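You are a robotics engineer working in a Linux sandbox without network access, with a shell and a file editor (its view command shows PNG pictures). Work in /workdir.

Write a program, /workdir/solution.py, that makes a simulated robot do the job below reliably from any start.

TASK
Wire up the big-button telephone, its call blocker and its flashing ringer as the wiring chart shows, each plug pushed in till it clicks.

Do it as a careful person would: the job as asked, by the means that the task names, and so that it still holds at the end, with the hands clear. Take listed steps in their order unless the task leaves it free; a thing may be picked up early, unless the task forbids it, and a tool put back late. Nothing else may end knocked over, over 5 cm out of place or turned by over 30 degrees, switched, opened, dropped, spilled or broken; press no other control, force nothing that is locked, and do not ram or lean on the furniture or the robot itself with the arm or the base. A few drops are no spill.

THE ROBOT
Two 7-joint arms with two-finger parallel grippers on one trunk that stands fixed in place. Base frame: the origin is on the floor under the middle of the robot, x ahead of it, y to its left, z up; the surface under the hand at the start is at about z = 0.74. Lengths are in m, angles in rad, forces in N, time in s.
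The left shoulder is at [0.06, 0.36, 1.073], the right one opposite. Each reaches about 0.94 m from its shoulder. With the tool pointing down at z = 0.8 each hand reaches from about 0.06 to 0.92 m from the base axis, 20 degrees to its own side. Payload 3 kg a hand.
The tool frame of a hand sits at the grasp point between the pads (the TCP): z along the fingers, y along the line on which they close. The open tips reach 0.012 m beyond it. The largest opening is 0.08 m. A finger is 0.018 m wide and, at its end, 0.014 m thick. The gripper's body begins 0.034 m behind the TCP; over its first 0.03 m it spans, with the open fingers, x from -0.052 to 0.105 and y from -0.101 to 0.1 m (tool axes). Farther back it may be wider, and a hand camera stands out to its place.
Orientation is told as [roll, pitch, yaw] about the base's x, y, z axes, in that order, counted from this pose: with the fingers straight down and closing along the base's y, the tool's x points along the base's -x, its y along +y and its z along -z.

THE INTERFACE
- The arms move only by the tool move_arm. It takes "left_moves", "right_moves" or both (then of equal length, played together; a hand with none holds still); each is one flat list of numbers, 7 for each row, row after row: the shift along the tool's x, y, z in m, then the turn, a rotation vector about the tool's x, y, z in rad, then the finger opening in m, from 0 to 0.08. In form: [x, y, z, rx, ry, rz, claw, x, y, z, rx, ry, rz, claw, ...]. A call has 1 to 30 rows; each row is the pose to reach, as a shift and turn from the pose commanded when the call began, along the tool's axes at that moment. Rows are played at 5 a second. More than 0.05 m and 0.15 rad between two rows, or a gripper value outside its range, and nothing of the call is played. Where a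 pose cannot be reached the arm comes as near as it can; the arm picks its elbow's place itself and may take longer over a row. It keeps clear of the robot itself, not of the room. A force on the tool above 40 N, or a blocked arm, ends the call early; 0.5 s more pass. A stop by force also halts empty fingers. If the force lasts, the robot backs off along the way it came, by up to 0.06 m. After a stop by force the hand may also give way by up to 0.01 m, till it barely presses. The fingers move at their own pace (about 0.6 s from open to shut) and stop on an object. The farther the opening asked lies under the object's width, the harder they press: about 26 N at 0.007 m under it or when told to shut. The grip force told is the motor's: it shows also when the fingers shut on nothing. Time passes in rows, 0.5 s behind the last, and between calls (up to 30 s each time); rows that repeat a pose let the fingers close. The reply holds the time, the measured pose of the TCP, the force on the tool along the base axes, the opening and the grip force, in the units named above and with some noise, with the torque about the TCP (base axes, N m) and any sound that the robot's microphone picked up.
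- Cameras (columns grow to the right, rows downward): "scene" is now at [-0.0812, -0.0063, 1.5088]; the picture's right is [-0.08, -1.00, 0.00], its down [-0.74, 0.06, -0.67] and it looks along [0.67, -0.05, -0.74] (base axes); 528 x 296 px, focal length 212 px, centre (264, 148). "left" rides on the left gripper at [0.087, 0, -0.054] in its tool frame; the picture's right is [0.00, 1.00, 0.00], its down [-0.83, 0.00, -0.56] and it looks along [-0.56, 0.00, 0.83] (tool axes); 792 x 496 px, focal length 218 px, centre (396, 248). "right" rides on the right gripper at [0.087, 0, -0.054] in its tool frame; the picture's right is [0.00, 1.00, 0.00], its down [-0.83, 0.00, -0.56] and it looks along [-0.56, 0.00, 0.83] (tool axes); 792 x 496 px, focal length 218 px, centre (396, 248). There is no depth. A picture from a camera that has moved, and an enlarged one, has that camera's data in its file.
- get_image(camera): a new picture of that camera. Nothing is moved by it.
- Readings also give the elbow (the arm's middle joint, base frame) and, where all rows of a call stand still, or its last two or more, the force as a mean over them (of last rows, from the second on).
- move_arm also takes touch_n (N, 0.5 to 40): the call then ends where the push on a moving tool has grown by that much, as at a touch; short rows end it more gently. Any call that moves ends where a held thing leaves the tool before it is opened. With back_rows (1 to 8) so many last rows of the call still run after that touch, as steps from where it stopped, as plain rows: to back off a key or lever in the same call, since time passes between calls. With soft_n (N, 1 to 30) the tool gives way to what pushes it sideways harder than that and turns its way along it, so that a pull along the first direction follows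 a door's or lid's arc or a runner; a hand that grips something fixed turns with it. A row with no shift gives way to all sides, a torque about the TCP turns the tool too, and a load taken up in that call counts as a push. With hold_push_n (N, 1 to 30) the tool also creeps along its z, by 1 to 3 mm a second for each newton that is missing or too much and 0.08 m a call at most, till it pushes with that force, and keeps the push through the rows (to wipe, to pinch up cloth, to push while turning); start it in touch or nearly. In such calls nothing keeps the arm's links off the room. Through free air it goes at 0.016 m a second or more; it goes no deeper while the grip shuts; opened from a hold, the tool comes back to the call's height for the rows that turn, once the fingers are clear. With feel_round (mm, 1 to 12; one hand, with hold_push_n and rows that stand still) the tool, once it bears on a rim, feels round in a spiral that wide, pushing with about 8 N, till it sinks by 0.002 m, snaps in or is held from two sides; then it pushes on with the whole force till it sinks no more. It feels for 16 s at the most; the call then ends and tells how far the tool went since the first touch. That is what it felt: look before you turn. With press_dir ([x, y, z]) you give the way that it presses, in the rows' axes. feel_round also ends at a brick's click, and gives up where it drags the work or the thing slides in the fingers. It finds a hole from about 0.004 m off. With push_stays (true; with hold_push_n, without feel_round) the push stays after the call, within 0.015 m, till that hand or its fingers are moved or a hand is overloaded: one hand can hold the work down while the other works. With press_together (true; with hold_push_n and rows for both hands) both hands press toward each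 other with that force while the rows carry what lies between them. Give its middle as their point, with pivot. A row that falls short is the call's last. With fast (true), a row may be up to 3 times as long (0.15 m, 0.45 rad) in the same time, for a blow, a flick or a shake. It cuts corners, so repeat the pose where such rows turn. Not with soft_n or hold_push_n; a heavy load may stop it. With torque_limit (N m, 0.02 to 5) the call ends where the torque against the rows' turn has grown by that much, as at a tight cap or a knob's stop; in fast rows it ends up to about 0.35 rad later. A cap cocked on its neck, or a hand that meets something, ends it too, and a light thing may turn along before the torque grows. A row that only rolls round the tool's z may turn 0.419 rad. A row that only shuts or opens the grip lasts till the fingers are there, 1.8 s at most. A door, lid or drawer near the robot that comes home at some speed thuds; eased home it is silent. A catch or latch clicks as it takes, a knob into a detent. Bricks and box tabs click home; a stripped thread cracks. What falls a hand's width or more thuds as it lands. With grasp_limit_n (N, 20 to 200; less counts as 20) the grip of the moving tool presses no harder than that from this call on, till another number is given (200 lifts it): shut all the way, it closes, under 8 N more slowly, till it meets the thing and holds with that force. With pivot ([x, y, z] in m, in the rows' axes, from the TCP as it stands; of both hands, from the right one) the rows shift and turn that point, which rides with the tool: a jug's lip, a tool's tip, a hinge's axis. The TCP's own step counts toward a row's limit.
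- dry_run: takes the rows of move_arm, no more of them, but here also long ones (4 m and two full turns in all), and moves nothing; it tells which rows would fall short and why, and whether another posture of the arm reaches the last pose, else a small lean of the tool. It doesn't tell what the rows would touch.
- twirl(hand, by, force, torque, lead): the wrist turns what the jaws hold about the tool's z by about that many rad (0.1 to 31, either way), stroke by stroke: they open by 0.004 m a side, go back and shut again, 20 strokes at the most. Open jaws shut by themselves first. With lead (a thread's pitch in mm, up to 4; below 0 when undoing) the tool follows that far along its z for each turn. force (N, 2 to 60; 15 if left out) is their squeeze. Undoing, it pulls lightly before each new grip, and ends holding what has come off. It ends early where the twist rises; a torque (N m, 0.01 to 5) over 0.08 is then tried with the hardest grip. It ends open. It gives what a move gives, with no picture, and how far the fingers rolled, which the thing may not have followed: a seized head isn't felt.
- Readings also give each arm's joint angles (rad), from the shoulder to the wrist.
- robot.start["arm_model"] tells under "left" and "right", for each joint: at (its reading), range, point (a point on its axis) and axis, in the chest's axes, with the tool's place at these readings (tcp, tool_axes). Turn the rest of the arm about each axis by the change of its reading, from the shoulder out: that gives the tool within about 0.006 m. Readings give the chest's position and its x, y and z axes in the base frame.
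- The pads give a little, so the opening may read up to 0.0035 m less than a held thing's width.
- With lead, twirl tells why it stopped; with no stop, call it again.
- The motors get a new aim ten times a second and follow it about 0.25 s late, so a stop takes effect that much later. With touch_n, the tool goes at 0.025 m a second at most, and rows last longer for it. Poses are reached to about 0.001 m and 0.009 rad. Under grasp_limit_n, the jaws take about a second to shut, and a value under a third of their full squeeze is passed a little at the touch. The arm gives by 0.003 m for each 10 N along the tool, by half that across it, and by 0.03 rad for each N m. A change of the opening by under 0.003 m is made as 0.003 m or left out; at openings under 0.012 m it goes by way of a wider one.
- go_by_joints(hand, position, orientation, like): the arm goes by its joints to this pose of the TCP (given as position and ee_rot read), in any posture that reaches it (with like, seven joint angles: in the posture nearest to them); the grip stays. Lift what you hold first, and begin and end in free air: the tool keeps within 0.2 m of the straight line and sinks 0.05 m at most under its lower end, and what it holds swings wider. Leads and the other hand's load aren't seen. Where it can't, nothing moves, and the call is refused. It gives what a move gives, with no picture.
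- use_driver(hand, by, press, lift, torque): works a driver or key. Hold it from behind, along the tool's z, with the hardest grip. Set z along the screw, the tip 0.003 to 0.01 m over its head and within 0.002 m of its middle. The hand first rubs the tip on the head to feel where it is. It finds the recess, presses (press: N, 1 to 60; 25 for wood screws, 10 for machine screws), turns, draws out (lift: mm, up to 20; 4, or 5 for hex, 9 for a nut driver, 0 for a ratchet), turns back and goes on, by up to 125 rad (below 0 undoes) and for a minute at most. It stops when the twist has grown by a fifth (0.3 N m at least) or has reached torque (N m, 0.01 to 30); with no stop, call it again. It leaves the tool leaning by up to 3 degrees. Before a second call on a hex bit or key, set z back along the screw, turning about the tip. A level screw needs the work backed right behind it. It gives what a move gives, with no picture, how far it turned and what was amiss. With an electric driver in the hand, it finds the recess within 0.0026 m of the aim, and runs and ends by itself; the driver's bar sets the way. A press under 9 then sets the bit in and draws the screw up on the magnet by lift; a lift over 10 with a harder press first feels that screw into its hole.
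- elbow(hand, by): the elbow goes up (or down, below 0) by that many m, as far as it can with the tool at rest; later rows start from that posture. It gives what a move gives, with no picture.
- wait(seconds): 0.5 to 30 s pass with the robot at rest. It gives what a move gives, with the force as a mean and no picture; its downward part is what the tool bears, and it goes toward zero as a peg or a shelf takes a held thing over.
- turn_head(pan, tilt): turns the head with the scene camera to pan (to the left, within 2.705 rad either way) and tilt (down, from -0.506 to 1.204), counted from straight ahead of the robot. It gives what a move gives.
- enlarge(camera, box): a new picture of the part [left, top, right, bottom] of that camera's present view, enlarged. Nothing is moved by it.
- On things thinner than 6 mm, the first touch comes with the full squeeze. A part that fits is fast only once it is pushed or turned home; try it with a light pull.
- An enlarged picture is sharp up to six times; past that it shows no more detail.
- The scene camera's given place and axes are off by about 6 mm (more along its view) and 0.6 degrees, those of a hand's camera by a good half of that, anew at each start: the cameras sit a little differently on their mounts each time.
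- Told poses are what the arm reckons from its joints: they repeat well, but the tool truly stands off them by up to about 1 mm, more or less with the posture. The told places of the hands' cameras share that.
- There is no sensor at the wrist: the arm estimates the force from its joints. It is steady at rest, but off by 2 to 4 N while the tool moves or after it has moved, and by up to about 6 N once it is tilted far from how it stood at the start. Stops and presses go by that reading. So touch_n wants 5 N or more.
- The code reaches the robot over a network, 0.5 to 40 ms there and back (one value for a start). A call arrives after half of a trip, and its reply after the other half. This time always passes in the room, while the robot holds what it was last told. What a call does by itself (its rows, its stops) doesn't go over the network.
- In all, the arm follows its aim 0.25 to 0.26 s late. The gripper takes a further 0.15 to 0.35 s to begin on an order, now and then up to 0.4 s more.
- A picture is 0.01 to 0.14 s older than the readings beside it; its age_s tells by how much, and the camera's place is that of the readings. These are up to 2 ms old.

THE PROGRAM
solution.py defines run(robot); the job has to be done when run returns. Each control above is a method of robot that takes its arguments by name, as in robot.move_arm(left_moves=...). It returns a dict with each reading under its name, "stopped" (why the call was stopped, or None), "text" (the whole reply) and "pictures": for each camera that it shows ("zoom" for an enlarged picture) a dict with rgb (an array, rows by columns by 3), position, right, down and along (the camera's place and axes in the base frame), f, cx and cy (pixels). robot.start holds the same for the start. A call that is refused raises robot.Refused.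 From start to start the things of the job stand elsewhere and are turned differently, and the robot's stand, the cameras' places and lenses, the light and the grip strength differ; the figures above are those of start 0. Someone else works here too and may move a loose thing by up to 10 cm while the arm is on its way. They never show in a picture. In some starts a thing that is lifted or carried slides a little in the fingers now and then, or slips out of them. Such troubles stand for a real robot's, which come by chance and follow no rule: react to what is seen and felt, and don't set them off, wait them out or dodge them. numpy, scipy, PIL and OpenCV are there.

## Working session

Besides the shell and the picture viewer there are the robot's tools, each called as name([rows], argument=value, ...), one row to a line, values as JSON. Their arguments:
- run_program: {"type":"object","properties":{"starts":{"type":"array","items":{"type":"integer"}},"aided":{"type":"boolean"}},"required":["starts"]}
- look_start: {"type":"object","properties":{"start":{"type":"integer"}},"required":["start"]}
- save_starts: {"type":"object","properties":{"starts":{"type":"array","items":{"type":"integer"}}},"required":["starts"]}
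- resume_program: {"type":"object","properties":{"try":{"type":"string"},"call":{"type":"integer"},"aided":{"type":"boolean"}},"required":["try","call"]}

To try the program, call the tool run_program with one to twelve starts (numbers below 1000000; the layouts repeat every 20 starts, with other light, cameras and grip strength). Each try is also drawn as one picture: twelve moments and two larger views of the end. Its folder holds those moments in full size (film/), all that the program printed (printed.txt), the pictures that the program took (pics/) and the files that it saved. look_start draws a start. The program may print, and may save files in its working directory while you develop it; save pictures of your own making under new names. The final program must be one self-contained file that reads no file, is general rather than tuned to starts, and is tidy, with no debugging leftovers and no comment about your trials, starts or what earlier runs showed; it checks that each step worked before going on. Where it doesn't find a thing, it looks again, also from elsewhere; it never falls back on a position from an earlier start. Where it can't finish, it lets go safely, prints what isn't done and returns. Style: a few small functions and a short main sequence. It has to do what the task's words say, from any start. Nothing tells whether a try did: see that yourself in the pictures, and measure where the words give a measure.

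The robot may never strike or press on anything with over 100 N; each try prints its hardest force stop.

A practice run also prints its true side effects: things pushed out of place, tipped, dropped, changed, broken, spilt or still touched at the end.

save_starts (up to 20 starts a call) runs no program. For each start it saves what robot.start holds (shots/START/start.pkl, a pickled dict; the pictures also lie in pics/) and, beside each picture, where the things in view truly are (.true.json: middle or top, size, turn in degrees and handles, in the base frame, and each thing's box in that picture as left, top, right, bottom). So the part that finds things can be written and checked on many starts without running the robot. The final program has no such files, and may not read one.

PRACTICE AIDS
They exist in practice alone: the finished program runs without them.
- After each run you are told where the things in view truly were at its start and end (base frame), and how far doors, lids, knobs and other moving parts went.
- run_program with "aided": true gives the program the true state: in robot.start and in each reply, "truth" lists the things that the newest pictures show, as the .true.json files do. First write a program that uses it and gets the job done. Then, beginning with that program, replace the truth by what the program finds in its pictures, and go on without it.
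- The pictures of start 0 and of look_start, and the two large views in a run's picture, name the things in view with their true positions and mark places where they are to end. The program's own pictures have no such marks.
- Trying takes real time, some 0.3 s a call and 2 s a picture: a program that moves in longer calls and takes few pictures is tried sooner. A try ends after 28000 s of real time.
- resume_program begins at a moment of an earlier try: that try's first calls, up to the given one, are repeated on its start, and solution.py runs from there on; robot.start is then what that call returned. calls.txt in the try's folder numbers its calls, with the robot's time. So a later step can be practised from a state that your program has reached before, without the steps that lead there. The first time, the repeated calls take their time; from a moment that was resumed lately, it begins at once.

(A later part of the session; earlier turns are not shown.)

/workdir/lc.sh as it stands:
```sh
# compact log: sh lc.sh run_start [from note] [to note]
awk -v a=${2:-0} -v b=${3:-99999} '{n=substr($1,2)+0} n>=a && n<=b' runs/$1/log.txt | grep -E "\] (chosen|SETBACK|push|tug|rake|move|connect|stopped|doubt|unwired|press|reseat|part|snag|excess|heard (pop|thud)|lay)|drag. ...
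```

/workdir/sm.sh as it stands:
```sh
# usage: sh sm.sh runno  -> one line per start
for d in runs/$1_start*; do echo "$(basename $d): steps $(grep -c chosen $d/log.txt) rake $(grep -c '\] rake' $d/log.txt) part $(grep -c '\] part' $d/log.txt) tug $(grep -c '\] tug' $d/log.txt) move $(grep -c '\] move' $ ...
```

run_program(starts=[100,102,103,106,107,108,109,110,111,112,116,117])

```text
start 100: the program ran to its end; ended at 1308 s after 878 calls; force stops 0; side effects: none; picture: runs/030_start100/film.png
truly, at the start (base frame, m): grey telephone lead middle [0.569, 0.105, 0.743]; grey lead plug middle [0.603, 0.254, 0.746], turned -13.0 degrees; grey lead plug middle [0.533, -0.043, 0.746], turned 167.0 degrees; white telephone lead middle [0.474, -0.033, 0.743]; white lead plug middle [0.468, 0.223, 0.746], turned -6.0 degrees; white lead plug middle [0.467, -0.289, 0.746], turned 180.0 degrees; blue telephone lead middle [0.486, -0.252, 0.743]; blue lead plug middle [0.493, -0.083, 0.746], turned -2.0 degrees; blue lead plug middle [0.48, -0.42, 0.746], turned 178.0 degrees; black telephone lead middle [0.569, -0.119, 0.743]; black lead plug middle [0.576, 0.038, 0.746], turned -3.0 degrees; black lead plug middle [0.562, -0.275, 0.746], turned 177.0 degrees; red telephone lead middle [0.462, 0.01, 0.744]; red lead plug middle [0.517, 0.309, 0.746], turned -2.0 degrees; red lead plug middle [0.404, -0.29, 0.746], turned 169.0 degrees; big-button telephone handset middle [0.714, -0.301, 0.815], turned -92.0 degrees
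truly, at the end (base frame, m): grey telephone lead middle [0.542, 0.218, 0.761]; grey lead plug middle [0.625, 0.272, 0.77], turned -93.0 degrees; grey lead plug middle [0.622, 0.168, 0.771], turned -92.0 degrees; white telephone lead middle [0.518, -0.042, 0.751]; white lead plug middle [0.62, 0.122, 0.77], turned -91.0 degrees; white lead plug middle [0.611, -0.192, 0.77], turned -93.0 degrees; blue telephone lead middle [0.518, -0.352, 0.757]; blue lead plug middle [0.608, -0.282, 0.77], turned -92.0 degrees; blue lead plug middle [0.603, -0.419, 0.77], turned -92.0 degrees; black telephone lead middle [0.532, 0.024, 0.76]; black lead plug middle [0.616, 0.077, 0.77], turned -92.0 degrees; black lead plug middle [0.614, -0.019, 0.771], turned -92.0 degrees; red telephone lead middle [0.497, -0.261, 0.75]; red lead plug middle [0.612, -0.066, 0.77], turned -92.0 degrees; red lead plug middle [0.599, -0.475, 0.77], turned -93.0 degrees; big-button telephone handset middle [0.715, -0.301, 0.815], turned -92.0 degrees
Done: all ten plugs have clicked in.

start 102: the program ran to its end; ended at 1334 s after 894 calls; force stops 0; side effects: none; picture: runs/030_start102/film.png
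truly, at the start (base frame, m): grey telephone lead middle [0.653, 0.407, 0.743]; grey lead plug middle [0.666, 0.56, 0.746], turned -5.0 degrees; grey lead plug middle [0.638, 0.255, 0.746], turned 173.0 degrees; white telephone lead middle [0.614, 0.006, 0.743]; white lead plug middle [0.589, 0.263, 0.746], turned 5.0 degrees; white lead plug middle [0.638, -0.251, 0.746], turned -175.0 degrees; blue telephone lead middle [0.696, -0.059, 0.743]; blue lead plug middle [0.668, 0.107, 0.746], turned 9.0 degrees; blue lead plug middle [0.723, -0.225, 0.746], turned -171.0 degrees; black telephone lead middle [0.576, 0.167, 0.747]; black lead plug middle [0.682, 0.28, 0.746], turned -38.0 degrees; black lead plug middle [0.473, 0.073, 0.705], turned 137.0 degrees; red telephone lead middle [0.574, 0.245, 0.743]; red lead plug middle [0.558, 0.551, 0.746], turned 3.0 degrees; red lead plug middle [0.591, -0.061, 0.746], turned -177.0 degrees; big-button telephone handset middle [0.848, -0.034, 0.815], turned -87.0 degrees
truly, at the end (base frame, m): grey telephone lead middle [0.624, 0.471, 0.76]; grey lead plug middle [0.699, 0.536, 0.77], turned -84.0 degrees; grey lead plug middle [0.71, 0.433, 0.77], turned -84.0 degrees; white telephone lead middle [0.625, 0.209, 0.753]; white lead plug middle [0.715, 0.387, 0.77], turned -84.0 degrees; white lead plug middle [0.748, 0.059, 0.77], turned -84.0 degrees; blue telephone lead middle [0.675, -0.105, 0.756]; blue lead plug middle [0.756, -0.03, 0.77], turned -84.0 degrees; blue lead plug middle [0.767, -0.153, 0.77], turned -84.0 degrees; black telephone lead middle [0.669, 0.324, 0.762]; black lead plug middle [0.726, 0.247, 0.77], turned -85.0 degrees; black lead plug middle [0.717, 0.341, 0.771], turned -85.0 degrees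; red telephone lead middle [0.627, -0.016, 0.752]; red lead plug middle [0.73, 0.198, 0.77], turned 96.0 degrees; red lead plug middle [0.77, -0.208, 0.77], turned 95.0 degrees; big-button telephone handset middle [0.864, -0.035, 0.815], turned -84.0 degrees
Done: all ten plugs have clicked in.

start 103: the program ran to its end; ended at 1334 s after 939 calls; force stops 0; side effects: none; picture: runs/030_start103/film.png
truly, at the start (base frame, m): grey telephone lead middle [0.624, 0.117, 0.743]; grey lead plug middle [0.615, 0.27, 0.746], turned 3.0 degrees; grey lead plug middle [0.631, -0.036, 0.746], turned -177.0 degrees; white telephone lead middle [0.663, -0.158, 0.744]; white lead plug middle [0.693, 0.095, 0.746], turned 3.0 degrees; white lead plug middle [0.646, -0.411, 0.75], turned -175.0 degrees; blue telephone lead middle [0.638, -0.349, 0.743]; blue lead plug middle [0.609, -0.183, 0.746], turned 10.0 degrees; blue lead plug middle [0.665, -0.516, 0.746], turned -172.0 degrees; black telephone lead middle [0.685, -0.196, 0.773]; black lead plug middle [0.655, -0.058, 0.746], turned -4.0 degrees; black lead plug middle [0.791, -0.284, 0.804], turned -112.0 degrees; red telephone lead middle [0.571, -0.038, 0.743]; red lead plug middle [0.564, 0.268, 0.746], turned 1.0 degrees; red lead plug middle [0.578, -0.344, 0.746], turned -179.0 degrees; big-button telephone handset middle [0.791, -0.322, 0.815], turned -104.0 degrees
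truly, at the end (base frame, m): grey telephone lead middle [0.685, 0.214, 0.76]; grey lead plug middle [0.772, 0.261, 0.77], turned -96.0 degrees; grey lead plug middle [0.761, 0.158, 0.77], turned -97.0 degrees; white telephone lead middle [0.681, -0.091, 0.76]; white lead plug middle [0.756, 0.111, 0.77], turned -94.0 degrees; white lead plug middle [0.72, -0.218, 0.771], turned -99.0 degrees; blue telephone lead middle [0.652, -0.317, 0.758]; blue lead plug middle [0.711, -0.308, 0.77], turned -97.0 degrees; blue lead plug middle [0.697, -0.426, 0.77], turned -98.0 degrees; black telephone lead middle [0.661, 0.019, 0.755]; black lead plug middle [0.748, 0.067, 0.77], turned -95.0 degrees; black lead plug middle [0.738, -0.028, 0.77], turned -97.0 degrees; red telephone lead middle [0.589, -0.269, 0.751]; red lead plug middle [0.734, -0.076, 0.77], turned -96.0 degrees; red lead plug middle [0.689, -0.482, 0.77], turned -97.0 degrees; big-button telephone handset middle [0.815, -0.334, 0.815], turned -96.0 degrees
Done: all ten plugs have clicked in.

start 106: the program ran to its end; ended at 1265 s after 857 calls; force stops 0; side effects: none; picture: runs/030_start106/film.png
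truly, at the start (base frame, m): grey telephone lead middle [0.714, 0.155, 0.743]; grey lead plug middle [0.731, 0.307, 0.746], turned -7.0 degrees; grey lead plug middle [0.696, 0.003, 0.746], turned 173.0 degrees; white telephone lead middle [0.697, -0.128, 0.743]; white lead plug middle [0.651, 0.125, 0.746], turned 9.0 degrees; white lead plug middle [0.741, -0.382, 0.746], turned -170.0 degrees; blue telephone lead middle [0.652, -0.261, 0.743]; blue lead plug middle [0.613, -0.101, 0.746], turned 24.0 degrees; blue lead plug middle [0.647, -0.428, 0.746], turned 171.0 degrees; black telephone lead middle [0.73, -0.089, 0.743]; black lead plug middle [0.725, 0.067, 0.746], turned 1.0 degrees; black lead plug middle [0.733, -0.245, 0.746], turned -179.0 degrees; red telephone lead middle [0.587, -0.141, 0.743]; red lead plug middle [0.597, 0.165, 0.746], turned -2.0 degrees; red lead plug middle [0.576, -0.447, 0.746], turned 178.0 degrees
truly, at the end (base frame, m): grey telephone lead middle [0.716, 0.252, 0.759]; grey lead plug middle [0.798, 0.307, 0.77], turned -92.0 degrees; grey lead plug middle [0.796, 0.203, 0.77], turned -92.0 degrees; white telephone lead middle [0.724, -0.044, 0.757]; white lead plug middle [0.795, 0.156, 0.77], turned -90.0 degrees; white lead plug middle [0.788, -0.156, 0.77], turned -89.0 degrees; blue telephone lead middle [0.728, -0.273, 0.76]; blue lead plug middle [0.785, -0.246, 0.77], turned -91.0 degrees; blue lead plug middle [0.78, -0.384, 0.77], turned -93.0 degrees; black telephone lead middle [0.708, 0.058, 0.755]; black lead plug middle [0.792, 0.111, 0.77], turned -93.0 degrees; black lead plug middle [0.788, 0.016, 0.77], turned -91.0 degrees; red telephone lead middle [0.66, -0.238, 0.751]; red lead plug middle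 [0.787, -0.032, 0.77], turned -91.0 degrees; red lead plug middle [0.777, -0.441, 0.77], turned -92.0 degrees; big-button telephone handset middle [0.89, -0.263, 0.815], turned -91.0 degrees
Done: all ten plugs have clicked in.

start 107: the program ran to its end; ended at 1449 s after 957 calls; force stops 0; side effects: none; picture: runs/030_start107/film.png
truly, at the start (base frame, m): grey telephone lead middle [0.572, 0.19, 0.743]; grey lead plug middle [0.583, 0.343, 0.746], turned -4.0 degrees; grey lead plug middle [0.56, 0.038, 0.746], turned 176.0 degrees; white telephone lead middle [0.597, -0.035, 0.743]; white lead plug middle [0.634, 0.22, 0.746], turned -9.0 degrees; white lead plug middle [0.558, -0.29, 0.746], turned 173.0 degrees; blue telephone lead middle [0.594, -0.279, 0.743]; blue lead plug middle [0.6, -0.111, 0.746], turned -1.0 degrees; blue lead plug middle [0.592, -0.448, 0.746], turned 180.0 degrees; black telephone lead middle [0.63, -0.072, 0.743]; black lead plug middle [0.638, 0.084, 0.746], turned -3.0 degrees; black lead plug middle [0.62, -0.228, 0.746], turned 177.0 degrees; red telephone lead middle [0.544, -0.029, 0.744]; red lead plug middle [0.468, 0.267, 0.746], turned 15.0 degrees; red lead plug middle [0.625, -0.323, 0.746], turned -170.0 degrees; big-button telephone handset middle [0.774, -0.248, 0.815], turned -92.0 degrees
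truly, at the end (base frame, m): grey telephone lead middle [0.578, 0.263, 0.755]; grey lead plug middle [0.653, 0.327, 0.77], turned -88.0 degrees; grey lead plug middle [0.659, 0.223, 0.77], turned -87.0 degrees; white telephone lead middle [0.564, 0.005, 0.751]; white lead plug middle [0.661, 0.177, 0.77], turned -87.0 degrees; white lead plug middle [0.679, -0.151, 0.77], turned -88.0 degrees; blue telephone lead middle [0.6, -0.312, 0.755]; blue lead plug middle [0.685, -0.241, 0.77], turned -87.0 degrees; blue lead plug middle [0.69, -0.364, 0.77], turned -87.0 degrees; black telephone lead middle [0.583, 0.072, 0.758]; black lead plug middle [0.661, 0.131, 0.77], turned -86.0 degrees; black lead plug middle [0.667, 0.036, 0.771], turned -86.0 degrees; red telephone lead middle [0.558, -0.226, 0.751]; red lead plug middle [0.67, -0.012, 0.77], turned -87.0 degrees; red lead plug middle [0.691, -0.42, 0.77], turned -88.0 degrees; big-button telephone handset middle [0.792, -0.25, 0.815], turned -87.0 degrees
Done: all ten plugs have clicked in.

start 108: the program ran to its end; ended at 1229 s after 836 calls; force stops 0; side effects: none; picture: runs/030_start108/film.png
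truly, at the start (base frame, m): grey telephone lead middle [0.548, 0.074, 0.743]; grey lead plug middle [0.539, 0.227, 0.746], turned 3.0 degrees; grey lead plug middle [0.553, -0.079, 0.746], turned -179.0 degrees; white telephone lead middle [0.576, -0.157, 0.743]; white lead plug middle [0.607, 0.091, 0.746], turned 6.0 degrees; white lead plug middle [0.527, -0.406, 0.746], turned 177.0 degrees; blue telephone lead middle [0.485, -0.391, 0.743]; blue lead plug middle [0.52, -0.226, 0.746], turned -12.0 degrees; blue lead plug middle [0.451, -0.556, 0.746], turned 168.0 degrees; black telephone lead middle [0.572, -0.156, 0.745]; black lead plug middle [0.567, 0.0, 0.746], turned 1.0 degrees; black lead plug middle [0.566, -0.312, 0.746], turned 174.0 degrees; red telephone lead middle [0.448, -0.092, 0.743]; red lead plug middle [0.481, 0.213, 0.746], turned -6.0 degrees; red lead plug middle [0.415, -0.396, 0.746], turned 174.0 degrees; big-button telephone handset middle [0.696, -0.342, 0.815], turned -90.0 degrees
truly, at the end (base frame, m): grey telephone lead middle [0.562, 0.179, 0.759]; grey lead plug middle [0.648, 0.229, 0.77], turned -96.0 degrees; grey lead plug middle [0.639, 0.125, 0.77], turned -95.0 degrees; white telephone lead middle [0.508, -0.067, 0.752]; white lead plug middle [0.634, 0.079, 0.77], turned -95.0 degrees; white lead plug middle [0.608, -0.221, 0.77], turned -94.0 degrees; blue telephone lead middle [0.507, -0.382, 0.758]; blue lead plug middle [0.6, -0.31, 0.77], turned -95.0 degrees; blue lead plug middle [0.584, -0.46, 0.77], turned -95.0 degrees; black telephone lead middle [0.542, -0.013, 0.756]; black lead plug middle [0.629, 0.034, 0.77], turned -96.0 degrees; black lead plug middle [0.62, -0.061, 0.77], turned -94.0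 degrees; red telephone lead middle [0.473, -0.304, 0.751]; red lead plug middle [0.615, -0.109, 0.77], turned -95.0 degrees; red lead plug middle [0.577, -0.516, 0.77], turned -96.0 degrees; big-button telephone handset middle [0.707, -0.336, 0.815], turned -96.0 degrees
Done: all ten plugs have clicked in.

start 109: the program ran to its end; ended at 1128 s after 786 calls; force stops 0; side effects: none; picture: runs/030_start109/film.png
truly, at the start (base frame, m): grey telephone lead middle [0.682, 0.25, 0.743]; grey lead plug middle [0.657, 0.401, 0.746], turned 9.0 degrees; grey lead plug middle [0.706, 0.099, 0.746], turned -171.0 degrees; white telephone lead middle [0.686, 0.025, 0.743]; white lead plug middle [0.663, 0.281, 0.746], turned 7.0 degrees; white lead plug middle [0.711, -0.23, 0.746], turned -169.0 degrees; blue telephone lead middle [0.68, -0.173, 0.743]; blue lead plug middle [0.631, -0.012, 0.746], turned 16.0 degrees; blue lead plug middle [0.728, -0.335, 0.746], turned -165.0 degrees; black telephone lead middle [0.561, -0.054, 0.744]; black lead plug middle [0.458, -0.012, 0.669], turned 159.0 degrees; black lead plug middle [0.701, -0.112, 0.747], turned -137.0 degrees; red telephone lead middle [0.537, 0.058, 0.743]; red lead plug middle [0.493, 0.361, 0.746], turned 8.0 degrees; red lead plug middle [0.583, -0.245, 0.746], turned -172.0 degrees; big-button telephone handset middle [0.829, -0.125, 0.815], turned -83.0 degrees
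truly, at the end (base frame, m): grey telephone lead middle [0.619, 0.373, 0.756]; grey lead plug middle [0.694, 0.435, 0.77], turned -86.0 degrees; grey lead plug middle [0.704, 0.331, 0.77], turned -85.0 degrees; white telephone lead middle [0.613, 0.115, 0.752]; white lead plug middle [0.709, 0.285, 0.769], turned -85.0 degrees; white lead plug middle [0.738, -0.032, 0.77], turned -86.0 degrees; blue telephone lead middle [0.665, -0.201, 0.757]; blue lead plug middle [0.745, -0.122, 0.77], turned -86.0 degrees; blue lead plug middle [0.757, -0.255, 0.77], turned -85.0 degrees; black telephone lead middle [0.666, 0.226, 0.765]; black lead plug middle [0.71, 0.24, 0.769], turned -87.0 degrees; black lead plug middle [0.718, 0.145, 0.77], turned -88.0 degrees; red telephone lead middle [0.62, -0.121, 0.751]; red lead plug middle [0.724, 0.097, 0.77], turned -85.0 degrees; red lead plug middle [0.759, -0.311, 0.77], turned -85.0 degrees; big-button telephone handset middle [0.852, -0.127, 0.815], turned -85.0 degrees
Done: all ten plugs have clicked in.

start 110: the program ran to its end; ended at 1116 s after 783 calls; force stops 1, the hardest at 40 N; side effects: none; picture: runs/030_start110/film.png
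truly, at the start (base frame, m): grey telephone lead middle [0.69, 0.215, 0.743]; grey lead plug middle [0.708, 0.367, 0.746], turned -7.0 degrees; grey lead plug middle [0.67, 0.064, 0.746], turned 173.0 degrees; white telephone lead middle [0.635, -0.058, 0.743]; white lead plug middle [0.593, 0.197, 0.746], turned 9.0 degrees; white lead plug middle [0.676, -0.312, 0.746], turned -171.0 degrees; blue telephone lead middle [0.72, -0.21, 0.743]; blue lead plug middle [0.687, -0.045, 0.746], turned 11.0 degrees; blue lead plug middle [0.753, -0.375, 0.746], turned -169.0 degrees; black telephone lead middle [0.734, 0.038, 0.743]; black lead plug middle [0.737, 0.194, 0.746], turned -1.0 degrees; black lead plug middle [0.73, -0.118, 0.746], turned 179.0 degrees; red telephone lead middle [0.591, -0.028, 0.743]; red lead plug middle [0.562, 0.277, 0.746], turned 6.0 degrees; red lead plug middle [0.621, -0.333, 0.746], turned -174.0 degrees
truly, at the end (base frame, m): grey telephone lead middle [0.674, 0.298, 0.761]; grey lead plug middle [0.75, 0.362, 0.77], turned -85.0 degrees; grey lead plug middle [0.759, 0.258, 0.771], turned -85.0 degrees; white telephone lead middle [0.67, 0.037, 0.752]; white lead plug middle [0.762, 0.212, 0.77], turned -84.0 degrees; white lead plug middle [0.793, -0.114, 0.77], turned -85.0 degrees; blue telephone lead middle [0.72, -0.279, 0.758]; blue lead plug middle [0.802, -0.203, 0.77], turned -85.0 degrees; blue lead plug middle [0.813, -0.327, 0.77], turned -85.0 degrees; black telephone lead middle [0.688, 0.104, 0.757]; black lead plug middle [0.765, 0.167, 0.77], turned -86.0 degrees; black lead plug middle [0.773, 0.072, 0.77], turned -85.0 degrees; red telephone lead middle [0.675, -0.194, 0.751]; red lead plug middle [0.777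, 0.024, 0.77], turned -86.0 degrees; red lead plug middle [0.815, -0.383, 0.769], turned -85.0 degrees; big-button telephone handset middle [0.909, -0.209, 0.815], turned -85.0 degrees
Done: all ten plugs have clicked in.

start 111: the program ran to its end; ended at 1903 s after 1213 calls; force stops 0; side effects: none; picture: runs/030_start111/film.png
truly, at the start (base frame, m): grey telephone lead middle [0.62, 0.225, 0.743]; grey lead plug middle [0.595, 0.376, 0.746], turned 6.0 degrees; grey lead plug middle [0.653, 0.075, 0.746], turned -168.0 degrees; white telephone lead middle [0.569, 0.014, 0.743]; white lead plug middle [0.495, 0.261, 0.746], turned 12.0 degrees; white lead plug middle [0.651, -0.231, 0.746], turned -164.0 degrees; blue telephone lead middle [0.56, -0.165, 0.743]; blue lead plug middle [0.534, 0.001, 0.746], turned 14.0 degrees; blue lead plug middle [0.566, -0.333, 0.746], turned 179.0 degrees; black telephone lead middle [0.632, 0.021, 0.743]; black lead plug middle [0.633, 0.177, 0.746], turned -4.0 degrees; black lead plug middle [0.638, -0.135, 0.746], turned -178.0 degrees; red telephone lead middle [0.563, -0.03, 0.744]; red lead plug middle [0.596, 0.272, 0.746], turned -6.0 degrees; red lead plug middle [0.526, -0.332, 0.746], turned 177.0 degrees; big-button telephone handset middle [0.773, -0.114, 0.815], turned -87.0 degrees
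truly, at the end (base frame, m): grey telephone lead middle [0.56, 0.387, 0.758]; grey lead plug middle [0.637, 0.45, 0.77], turned -88.0 degrees; grey lead plug middle [0.643, 0.346, 0.77], turned -86.0 degrees; white telephone lead middle [0.568, 0.114, 0.751]; white lead plug middle [0.644, 0.299, 0.77], turned -86.0 degrees; white lead plug middle [0.661, -0.014, 0.77], turned -88.0 degrees; blue telephone lead middle [0.582, -0.175, 0.761]; blue lead plug middle [0.666, -0.104, 0.77], turned -87.0 degrees; blue lead plug middle [0.672, -0.241, 0.77], turned -87.0 degrees; black telephone lead middle [0.563, 0.21, 0.761]; black lead plug middle [0.644, 0.254, 0.769], turned 97.0 degrees; black lead plug middle [0.65, 0.16, 0.77], turned 91.0 degrees; red telephone lead middle [0.544, -0.084, 0.751]; red lead plug middle [0.653, 0.111, 0.769], turned 93.0 degrees; red lead plug middle [0.673, -0.297, 0.77], turned 92.0 degrees; big-button telephone handset middle [0.774, -0.114, 0.815], turned -87.0 degrees
Done: all ten plugs have clicked in.

start 112: the program ran to its end; ended at 1302 s after 879 calls; force stops 0; side effects: none; picture: runs/030_start112/film.png
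truly, at the start (base frame, m): grey telephone lead middle [0.695, 0.101, 0.743]; grey lead plug middle [0.681, 0.254, 0.746], turned 5.0 degrees; grey lead plug middle [0.708, -0.051, 0.746], turned -175.0 degrees; white telephone lead middle [0.737, -0.128, 0.743]; white lead plug middle [0.778, 0.121, 0.746], turned 4.0 degrees; white lead plug middle [0.689, -0.379, 0.746], turned 173.0 degrees; blue telephone lead middle [0.62, -0.339, 0.743]; blue lead plug middle [0.679, -0.182, 0.746], turned -14.0 degrees; blue lead plug middle [0.549, -0.492, 0.746], turned 157.0 degrees; black telephone lead middle [0.753, -0.135, 0.745]; black lead plug middle [0.744, 0.019, 0.746], turned 9.0 degrees; black lead plug middle [0.721, -0.286, 0.746], turned 158.0 degrees; red telephone lead middle [0.622, -0.248, 0.744]; red lead plug middle [0.599, 0.057, 0.746], turned 5.0 degrees; red lead plug middle [0.641, -0.551, 0.746], turned 172.0 degrees; big-button telephone handset middle [0.837, -0.333, 0.815], turned -100.0 degrees
truly, at the end (base frame, m): grey telephone lead middle [0.717, 0.197, 0.76]; grey lead plug middle [0.803, 0.247, 0.77], turned -94.0 degrees; grey lead plug middle [0.794, 0.144, 0.77], turned -96.0 degrees; white telephone lead middle [0.667, -0.057, 0.753]; white lead plug middle [0.79, 0.098, 0.77], turned -95.0 degrees; white lead plug middle [0.762, -0.226, 0.77], turned -96.0 degrees; blue telephone lead middle [0.66, -0.375, 0.756]; blue lead plug middle [0.754, -0.316, 0.77], turned -96.0 degrees; blue lead plug middle [0.74, -0.442, 0.77], turned -95.0 degrees; black telephone lead middle [0.696, 0.007, 0.755]; black lead plug middle [0.784, 0.052, 0.769], turned -95.0 degrees; black lead plug middle [0.775, -0.043, 0.77], turned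 -94.0 degrees; red telephone lead middle [0.634, -0.272, 0.751]; red lead plug middle [0.772, -0.09, 0.77], turned -95.0 degrees; red lead plug middle [0.734, -0.497, 0.77], turned -96.0 degrees; big-button telephone handset middle [0.858, -0.341, 0.815], turned -95.0 degrees
Done: all ten plugs have clicked in.

start 116: the program ran to its end; ended at 1176 s after 798 calls; force stops 0; side effects: none; picture: runs/030_start116/film.png
truly, at the start (base frame, m): grey telephone lead middle [0.572, 0.232, 0.743]; grey lead plug middle [0.607, 0.381, 0.746], turned -13.0 degrees; grey lead plug middle [0.536, 0.084, 0.746], turned 167.0 degrees; white telephone lead middle [0.46, -0.069, 0.743]; white lead plug middle [0.465, 0.189, 0.746], turned -1.0 degrees; white lead plug middle [0.453, -0.327, 0.746], turned 179.0 degrees; blue telephone lead middle [0.537, -0.214, 0.743]; blue lead plug middle [0.516, -0.047, 0.746], turned 7.0 degrees; blue lead plug middle [0.558, -0.382, 0.746], turned -173.0 degrees; black telephone lead middle [0.591, 0.071, 0.743]; black lead plug middle [0.608, 0.226, 0.746], turned -7.0 degrees; black lead plug middle [0.573, -0.085, 0.746], turned 173.0 degrees; red telephone lead middle [0.437, 0.052, 0.743]; red lead plug middle [0.462, 0.357, 0.746], turned -5.0 degrees; red lead plug middle [0.413, -0.253, 0.746], turned 175.0 degrees; big-button telephone handset middle [0.692, -0.175, 0.815], turned -98.0 degrees
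truly, at the end (base frame, m): grey telephone lead middle [0.558, 0.352, 0.76]; grey lead plug middle [0.644, 0.402, 0.77], turned -95.0 degrees; grey lead plug middle [0.635, 0.299, 0.77], turned -95.0 degrees; white telephone lead middle [0.508, 0.1, 0.752]; white lead plug middle [0.607, -0.064, 0.77], turned -94.0 degrees; blue telephone lead middle [0.507, -0.218, 0.756]; blue lead plug middle [0.6, -0.154, 0.77], turned -95.0 degrees; blue lead plug middle [0.587, -0.287, 0.77], turned -95.0 degrees; black telephone lead middle [0.539, 0.16, 0.758]; black lead plug middle [0.626, 0.207, 0.77], turned -95.0 degrees; black lead plug middle [0.617, 0.113, 0.77], turned -95.0 degrees; red telephone lead middle [0.474, -0.133, 0.751]; red lead plug middle [0.58, -0.343, 0.77], turned -95.0 degrees; big-button telephone handset middle [0.704, -0.178, 0.815], turned -95.0 degrees; wiring chart middle [0.87, 0.25, 0.873], turned -107.0 degrees; big-button telephone middle [0.71, -0.118, 0.773], turned -95.0 degrees
Done: all ten plugs have clicked in.

start 117: the program ran to its end; ended at 1674 s after 1111 calls; force stops 0; side effects: none; picture: runs/030_start117/film.png
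truly, at the start (base frame, m): grey telephone lead middle [0.577, 0.122, 0.745]; grey lead plug middle [0.663, 0.248, 0.746], turned -39.0 degrees; grey lead plug middle [0.519, -0.017, 0.746], turned 165.0 degrees; white telephone lead middle [0.505, 0.011, 0.743]; white lead plug middle [0.551, 0.264, 0.746], turned -8.0 degrees; white lead plug middle [0.474, -0.244, 0.746], turned 175.0 degrees; blue telephone lead middle [0.57, -0.318, 0.743]; blue lead plug middle [0.532, -0.154, 0.746], turned 14.0 degrees; blue lead plug middle [0.606, -0.483, 0.746], turned -167.0 degrees; black telephone lead middle [0.443, -0.068, 0.723]; black lead plug middle [0.382, -0.051, 0.612], turned -129.0 degrees; black lead plug middle [0.549, -0.143, 0.747], turned 49.0 degrees; red telephone lead middle [0.543, -0.013, 0.746]; red lead plug middle [0.615, 0.267, 0.746], turned -16.0 degrees; red lead plug middle [0.545, -0.296, 0.746], turned 170.0 degrees; big-button telephone handset middle [0.742, -0.278, 0.815], turned -96.0 degrees
truly, at the end (base frame, m): grey telephone lead middle [0.61, 0.251, 0.761]; grey lead plug middle [0.696, 0.3, 0.77], turned -96.0 degrees; grey lead plug middle [0.686, 0.197, 0.77], turned -96.0 degrees; white telephone lead middle [0.553, 0.004, 0.752]; white lead plug middle [0.68, 0.151, 0.77], turned -96.0 degrees; white lead plug middle [0.648, -0.162, 0.77], turned -97.0 degrees; blue telephone lead middle [0.543, -0.315, 0.755]; blue lead plug middle [0.637, -0.251, 0.77], turned -96.0 degrees; blue lead plug middle [0.622, -0.388, 0.77], turned -96.0 degrees; black telephone lead middle [0.663, 0.089, 0.787]; black lead plug middle [0.662, 0.01, 0.77], turned 86.0 degrees; red telephone lead middle [0.588, -0.174, 0.767]; red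 lead plug middle [0.653, 0.114, 0.753], turned 158.0 degrees; red lead plug middle [0.613, -0.443, 0.77], turned 84.0 degrees; big-button telephone handset middle [0.743, -0.278, 0.815], turned -96.0 degrees; big-button telephone middle [0.749, -0.218, 0.773], turned -96.0 degrees
Not done: the red lead is not plugged into power block 9 V.
```

```bash
cd /workdir; cp solution.py tmp/solution_030.py; sh sm.sh 030
```

```text
030_start100: steps 23 rake 3 part 0 tug 0 move 8 probes 14 setb 2 thud 0 stop 0  end 10 0
030_start102: steps 25 rake 4 part 4 tug 3 move 4 probes 10 setb 0 thud 0 stop 0  end 10 0
030_start103: steps 22 rake 2 part 0 tug 0 move 7 probes 20 setb 4 thud 1 stop 0  end 10 0
030_start106: steps 21 rake 3 part 0 tug 0 move 6 probes 14 setb 3 thud 0 stop 0  end 10 0
030_start107: steps 25 rake 3 part 0 tug 3 move 7 probes 11 setb 6 thud 0 stop 0  end 10 0
030_start108: steps 21 rake 6 part 0 tug 2 move 2 probes 12 setb 1 thud 0 stop 0  end 10 0
030_start109: steps 19 rake 2 part 0 tug 3 move 4 probes 10 setb 1 thud 0 stop 0  end 10 0
030_start110: steps 19 rake 4 part 0 tug 0 move 4 probes 10 setb 1 thud 0 stop 1  end 10 0
030_start111: steps 39 rake 4 part 3 tug 6 move 12 probes 10 setb 12 thud 0 stop 0  end 10 0
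030_start112: steps 24 rake 3 part 0 tug 7 move 3 probes 10 setb 5 thud 0 stop 0  end 10 0
030_start116: steps 21 rake 3 part 1 tug 0 move 6 probes 10 setb 1 thud 0 stop 0  end 10 0
030_start117: steps 45 rake 4 part 2 tug 5 move 5 probes 21 setb 3 thud 1 stop 0  end 9 0
```

```bash
cd /workdir && ls && wc -l src/*.py && sh sm.sh 030 && sh lc.sh 030_start117 | tail -120
```

```text
__pycache__
build.sh
cal.py
cal2.py
dv.py
lc.sh
lg.sh
lib0.py
lib1.py
mkx.sh
mont.py
pf.py
pics
runs
shots
sm.sh
solution.py
src
start0
sv.py
sv2.py
tmp
tri.py
vis.py
  393 src/a_base.py
  144 src/b_map.py
  662 src/c_act.py
   49 src/dev.py
 1248 total
030_start100: steps 23 rake 3 part 0 tug 0 move 8 probes 14 setb 2 thud 0 stop 0  end 10 0
030_start102: steps 25 rake 4 part 4 tug 3 move 4 probes 10 setb 0 thud 0 stop 0  end 10 0
030_start103: steps 22 rake 2 part 0 tug 0 move 7 probes 20 setb 4 thud 1 stop 0  end 10 0
030_start106: steps 21 rake 3 part 0 tug 0 move 6 probes 14 setb 3 thud 0 stop 0  end 10 0
030_start107: steps 25 rake 3 part 0 tug 3 move 7 probes 11 setb 6 thud 0 stop 0  end 10 0
030_start108: steps 21 rake 6 part 0 tug 2 move 2 probes 12 setb 1 thud 0 stop 0  end 10 0
030_start109: steps 19 rake 2 part 0 tug 3 move 4 probes 10 setb 1 thud 0 stop 0  end 10 0
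030_start110: steps 19 rake 4 part 0 tug 0 move 4 probes 10 setb 1 thud 0 stop 1  end 10 0
030_start111: steps 39 rake 4 part 3 tug 6 move 12 probes 10 setb 12 thud 0 stop 0  end 10 0
030_start112: steps 24 rake 3 part 0 tug 7 move 3 probes 10 setb 5 thud 0 stop 0  end 10 0
030_start116: steps 21 rake 3 part 1 tug 0 move 6 probes 10 setb 1 thud 0 stop 0  end 10 0
030_start117: steps 45 rake 4 part 2 tug 5 move 5 probes 21 setb 3 thud 1 stop 0  end 9 0

[11c30] black .457 .111 -0.7 |part blue .0 .4
[17c52] black .456 .111 -0.7 |connect l power block 6 V .12 |OK
[29c101] white* .056 .152 1.5 |move .510 [.056 .152] [.056 .196] .0
[35c127] red* .047 .095 1.4 |move 1.411 [.047 .095] [.122 .142] .0
[41c154] grey .082 .062 0.9 |connect l line terminal LINE .12 |OK
[53c202] grey .226 .175 -1.7 |move .892 [.226 .175] [.226 .124 ] .5
[59c228] grey .222 .125 -1.3 |connect l call blocker LINE .12 |OK
[71c284] red* .122 .137 1.2 |move .963 [.122 .137] [.147 .16 ] .0
[77c310] black .293 .148 3.0 |tug 3.542 [.311 .205] [.225 .183] -1.1 |heard thud
[84c336] black .229 .312 2.8 |tug 3.441 [.252 .235] [.308 .200] -1.1
[90c362] black .324 .318 3.2 |tug 4.832 [.318 .238] [.200 .183] 1.1
[96c388] black .221 .234 -2.4 |connect l call blocker 6 V .12 |SETBACK the plug did not go into call blocker 
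[117c465] black .201 .083 -1.6 |rake
[122c485] black .187 .123 -1.8 |connect l call blocker 6 V .12 |OK
[134c534] red* .461 .05 -1.9 |rake |drag .000 True
[139c555] red* .461 .051 -1.9 |rake
[144c576] red* .435 .112 -2.2 |move 2.313 [.435 .112] [.535 .196 ] 1.1
[151c604] blue .784 .018 -1.3 |rake
[156c623] blue .481 .152 2.1 |connect r telephone BELL .3 |OK
[170c678] blue .776 .035 -0.7 |connect r flashing ringer BELL .12 |OK
[182c726] white .058 .198 1.5 |connect l call blocker PHONE .12 |OK |doubt call blocker PHONE .589
[195c777] white .577 .170 -1.5 |part white .0 -.4
[201c799] white .573 .144 -1.4 |connect r telephone LINE .12 |OK
[213c846] red .535 .209 -1.5 |connect r flashing ringer 9 V .3 |OK
[226c896] red .196 .029 1.7
[229c906] red .193 .030 1.7
[232c916] red .198 .029 1.7 |doubt call blocker PHONE .551
[236c926] red .195 .029 1.7
[239c936] red .193 .030 1.7 |doubt call blocker PHONE .593
[243c946] red .197 .029 1.7
[246c956] red .197 .029 1.7
[249c966] red .194 .030 1.7
[252c976] red .197 .029 1.7 |tug 3.869 [.344 .059] [.436 .220] -.5 |excess .010 |INWAY |doubt call blocker PHONE .595
[260c996] red .196 .028 1.7
[263c1006] red .193 .030 1.7
[266c1016] red .198 .029 1.7 |doubt call blocker PHONE .587
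[270c1026] red .195 .029 1.7
[273c1036] red .193 .030 1.7
[276c1046] red .198 .029 1.7 |tug 5.864 [.344 .059] [.437 .220] -.5 |SETBACK the red lead lies too near to the devi |doubt call blocker PHONE .596
[283c1061] red .195 .029 1.7
[286c1071] red .193 .030 1.7 |doubt call blocker PHONE .587
[290c1081] red .198 .029 1.7
[293c1091] red .195 .029 1.7
[296c1101] red .193 .030 1.7
[299c1111] red .198 .029 1.7
```

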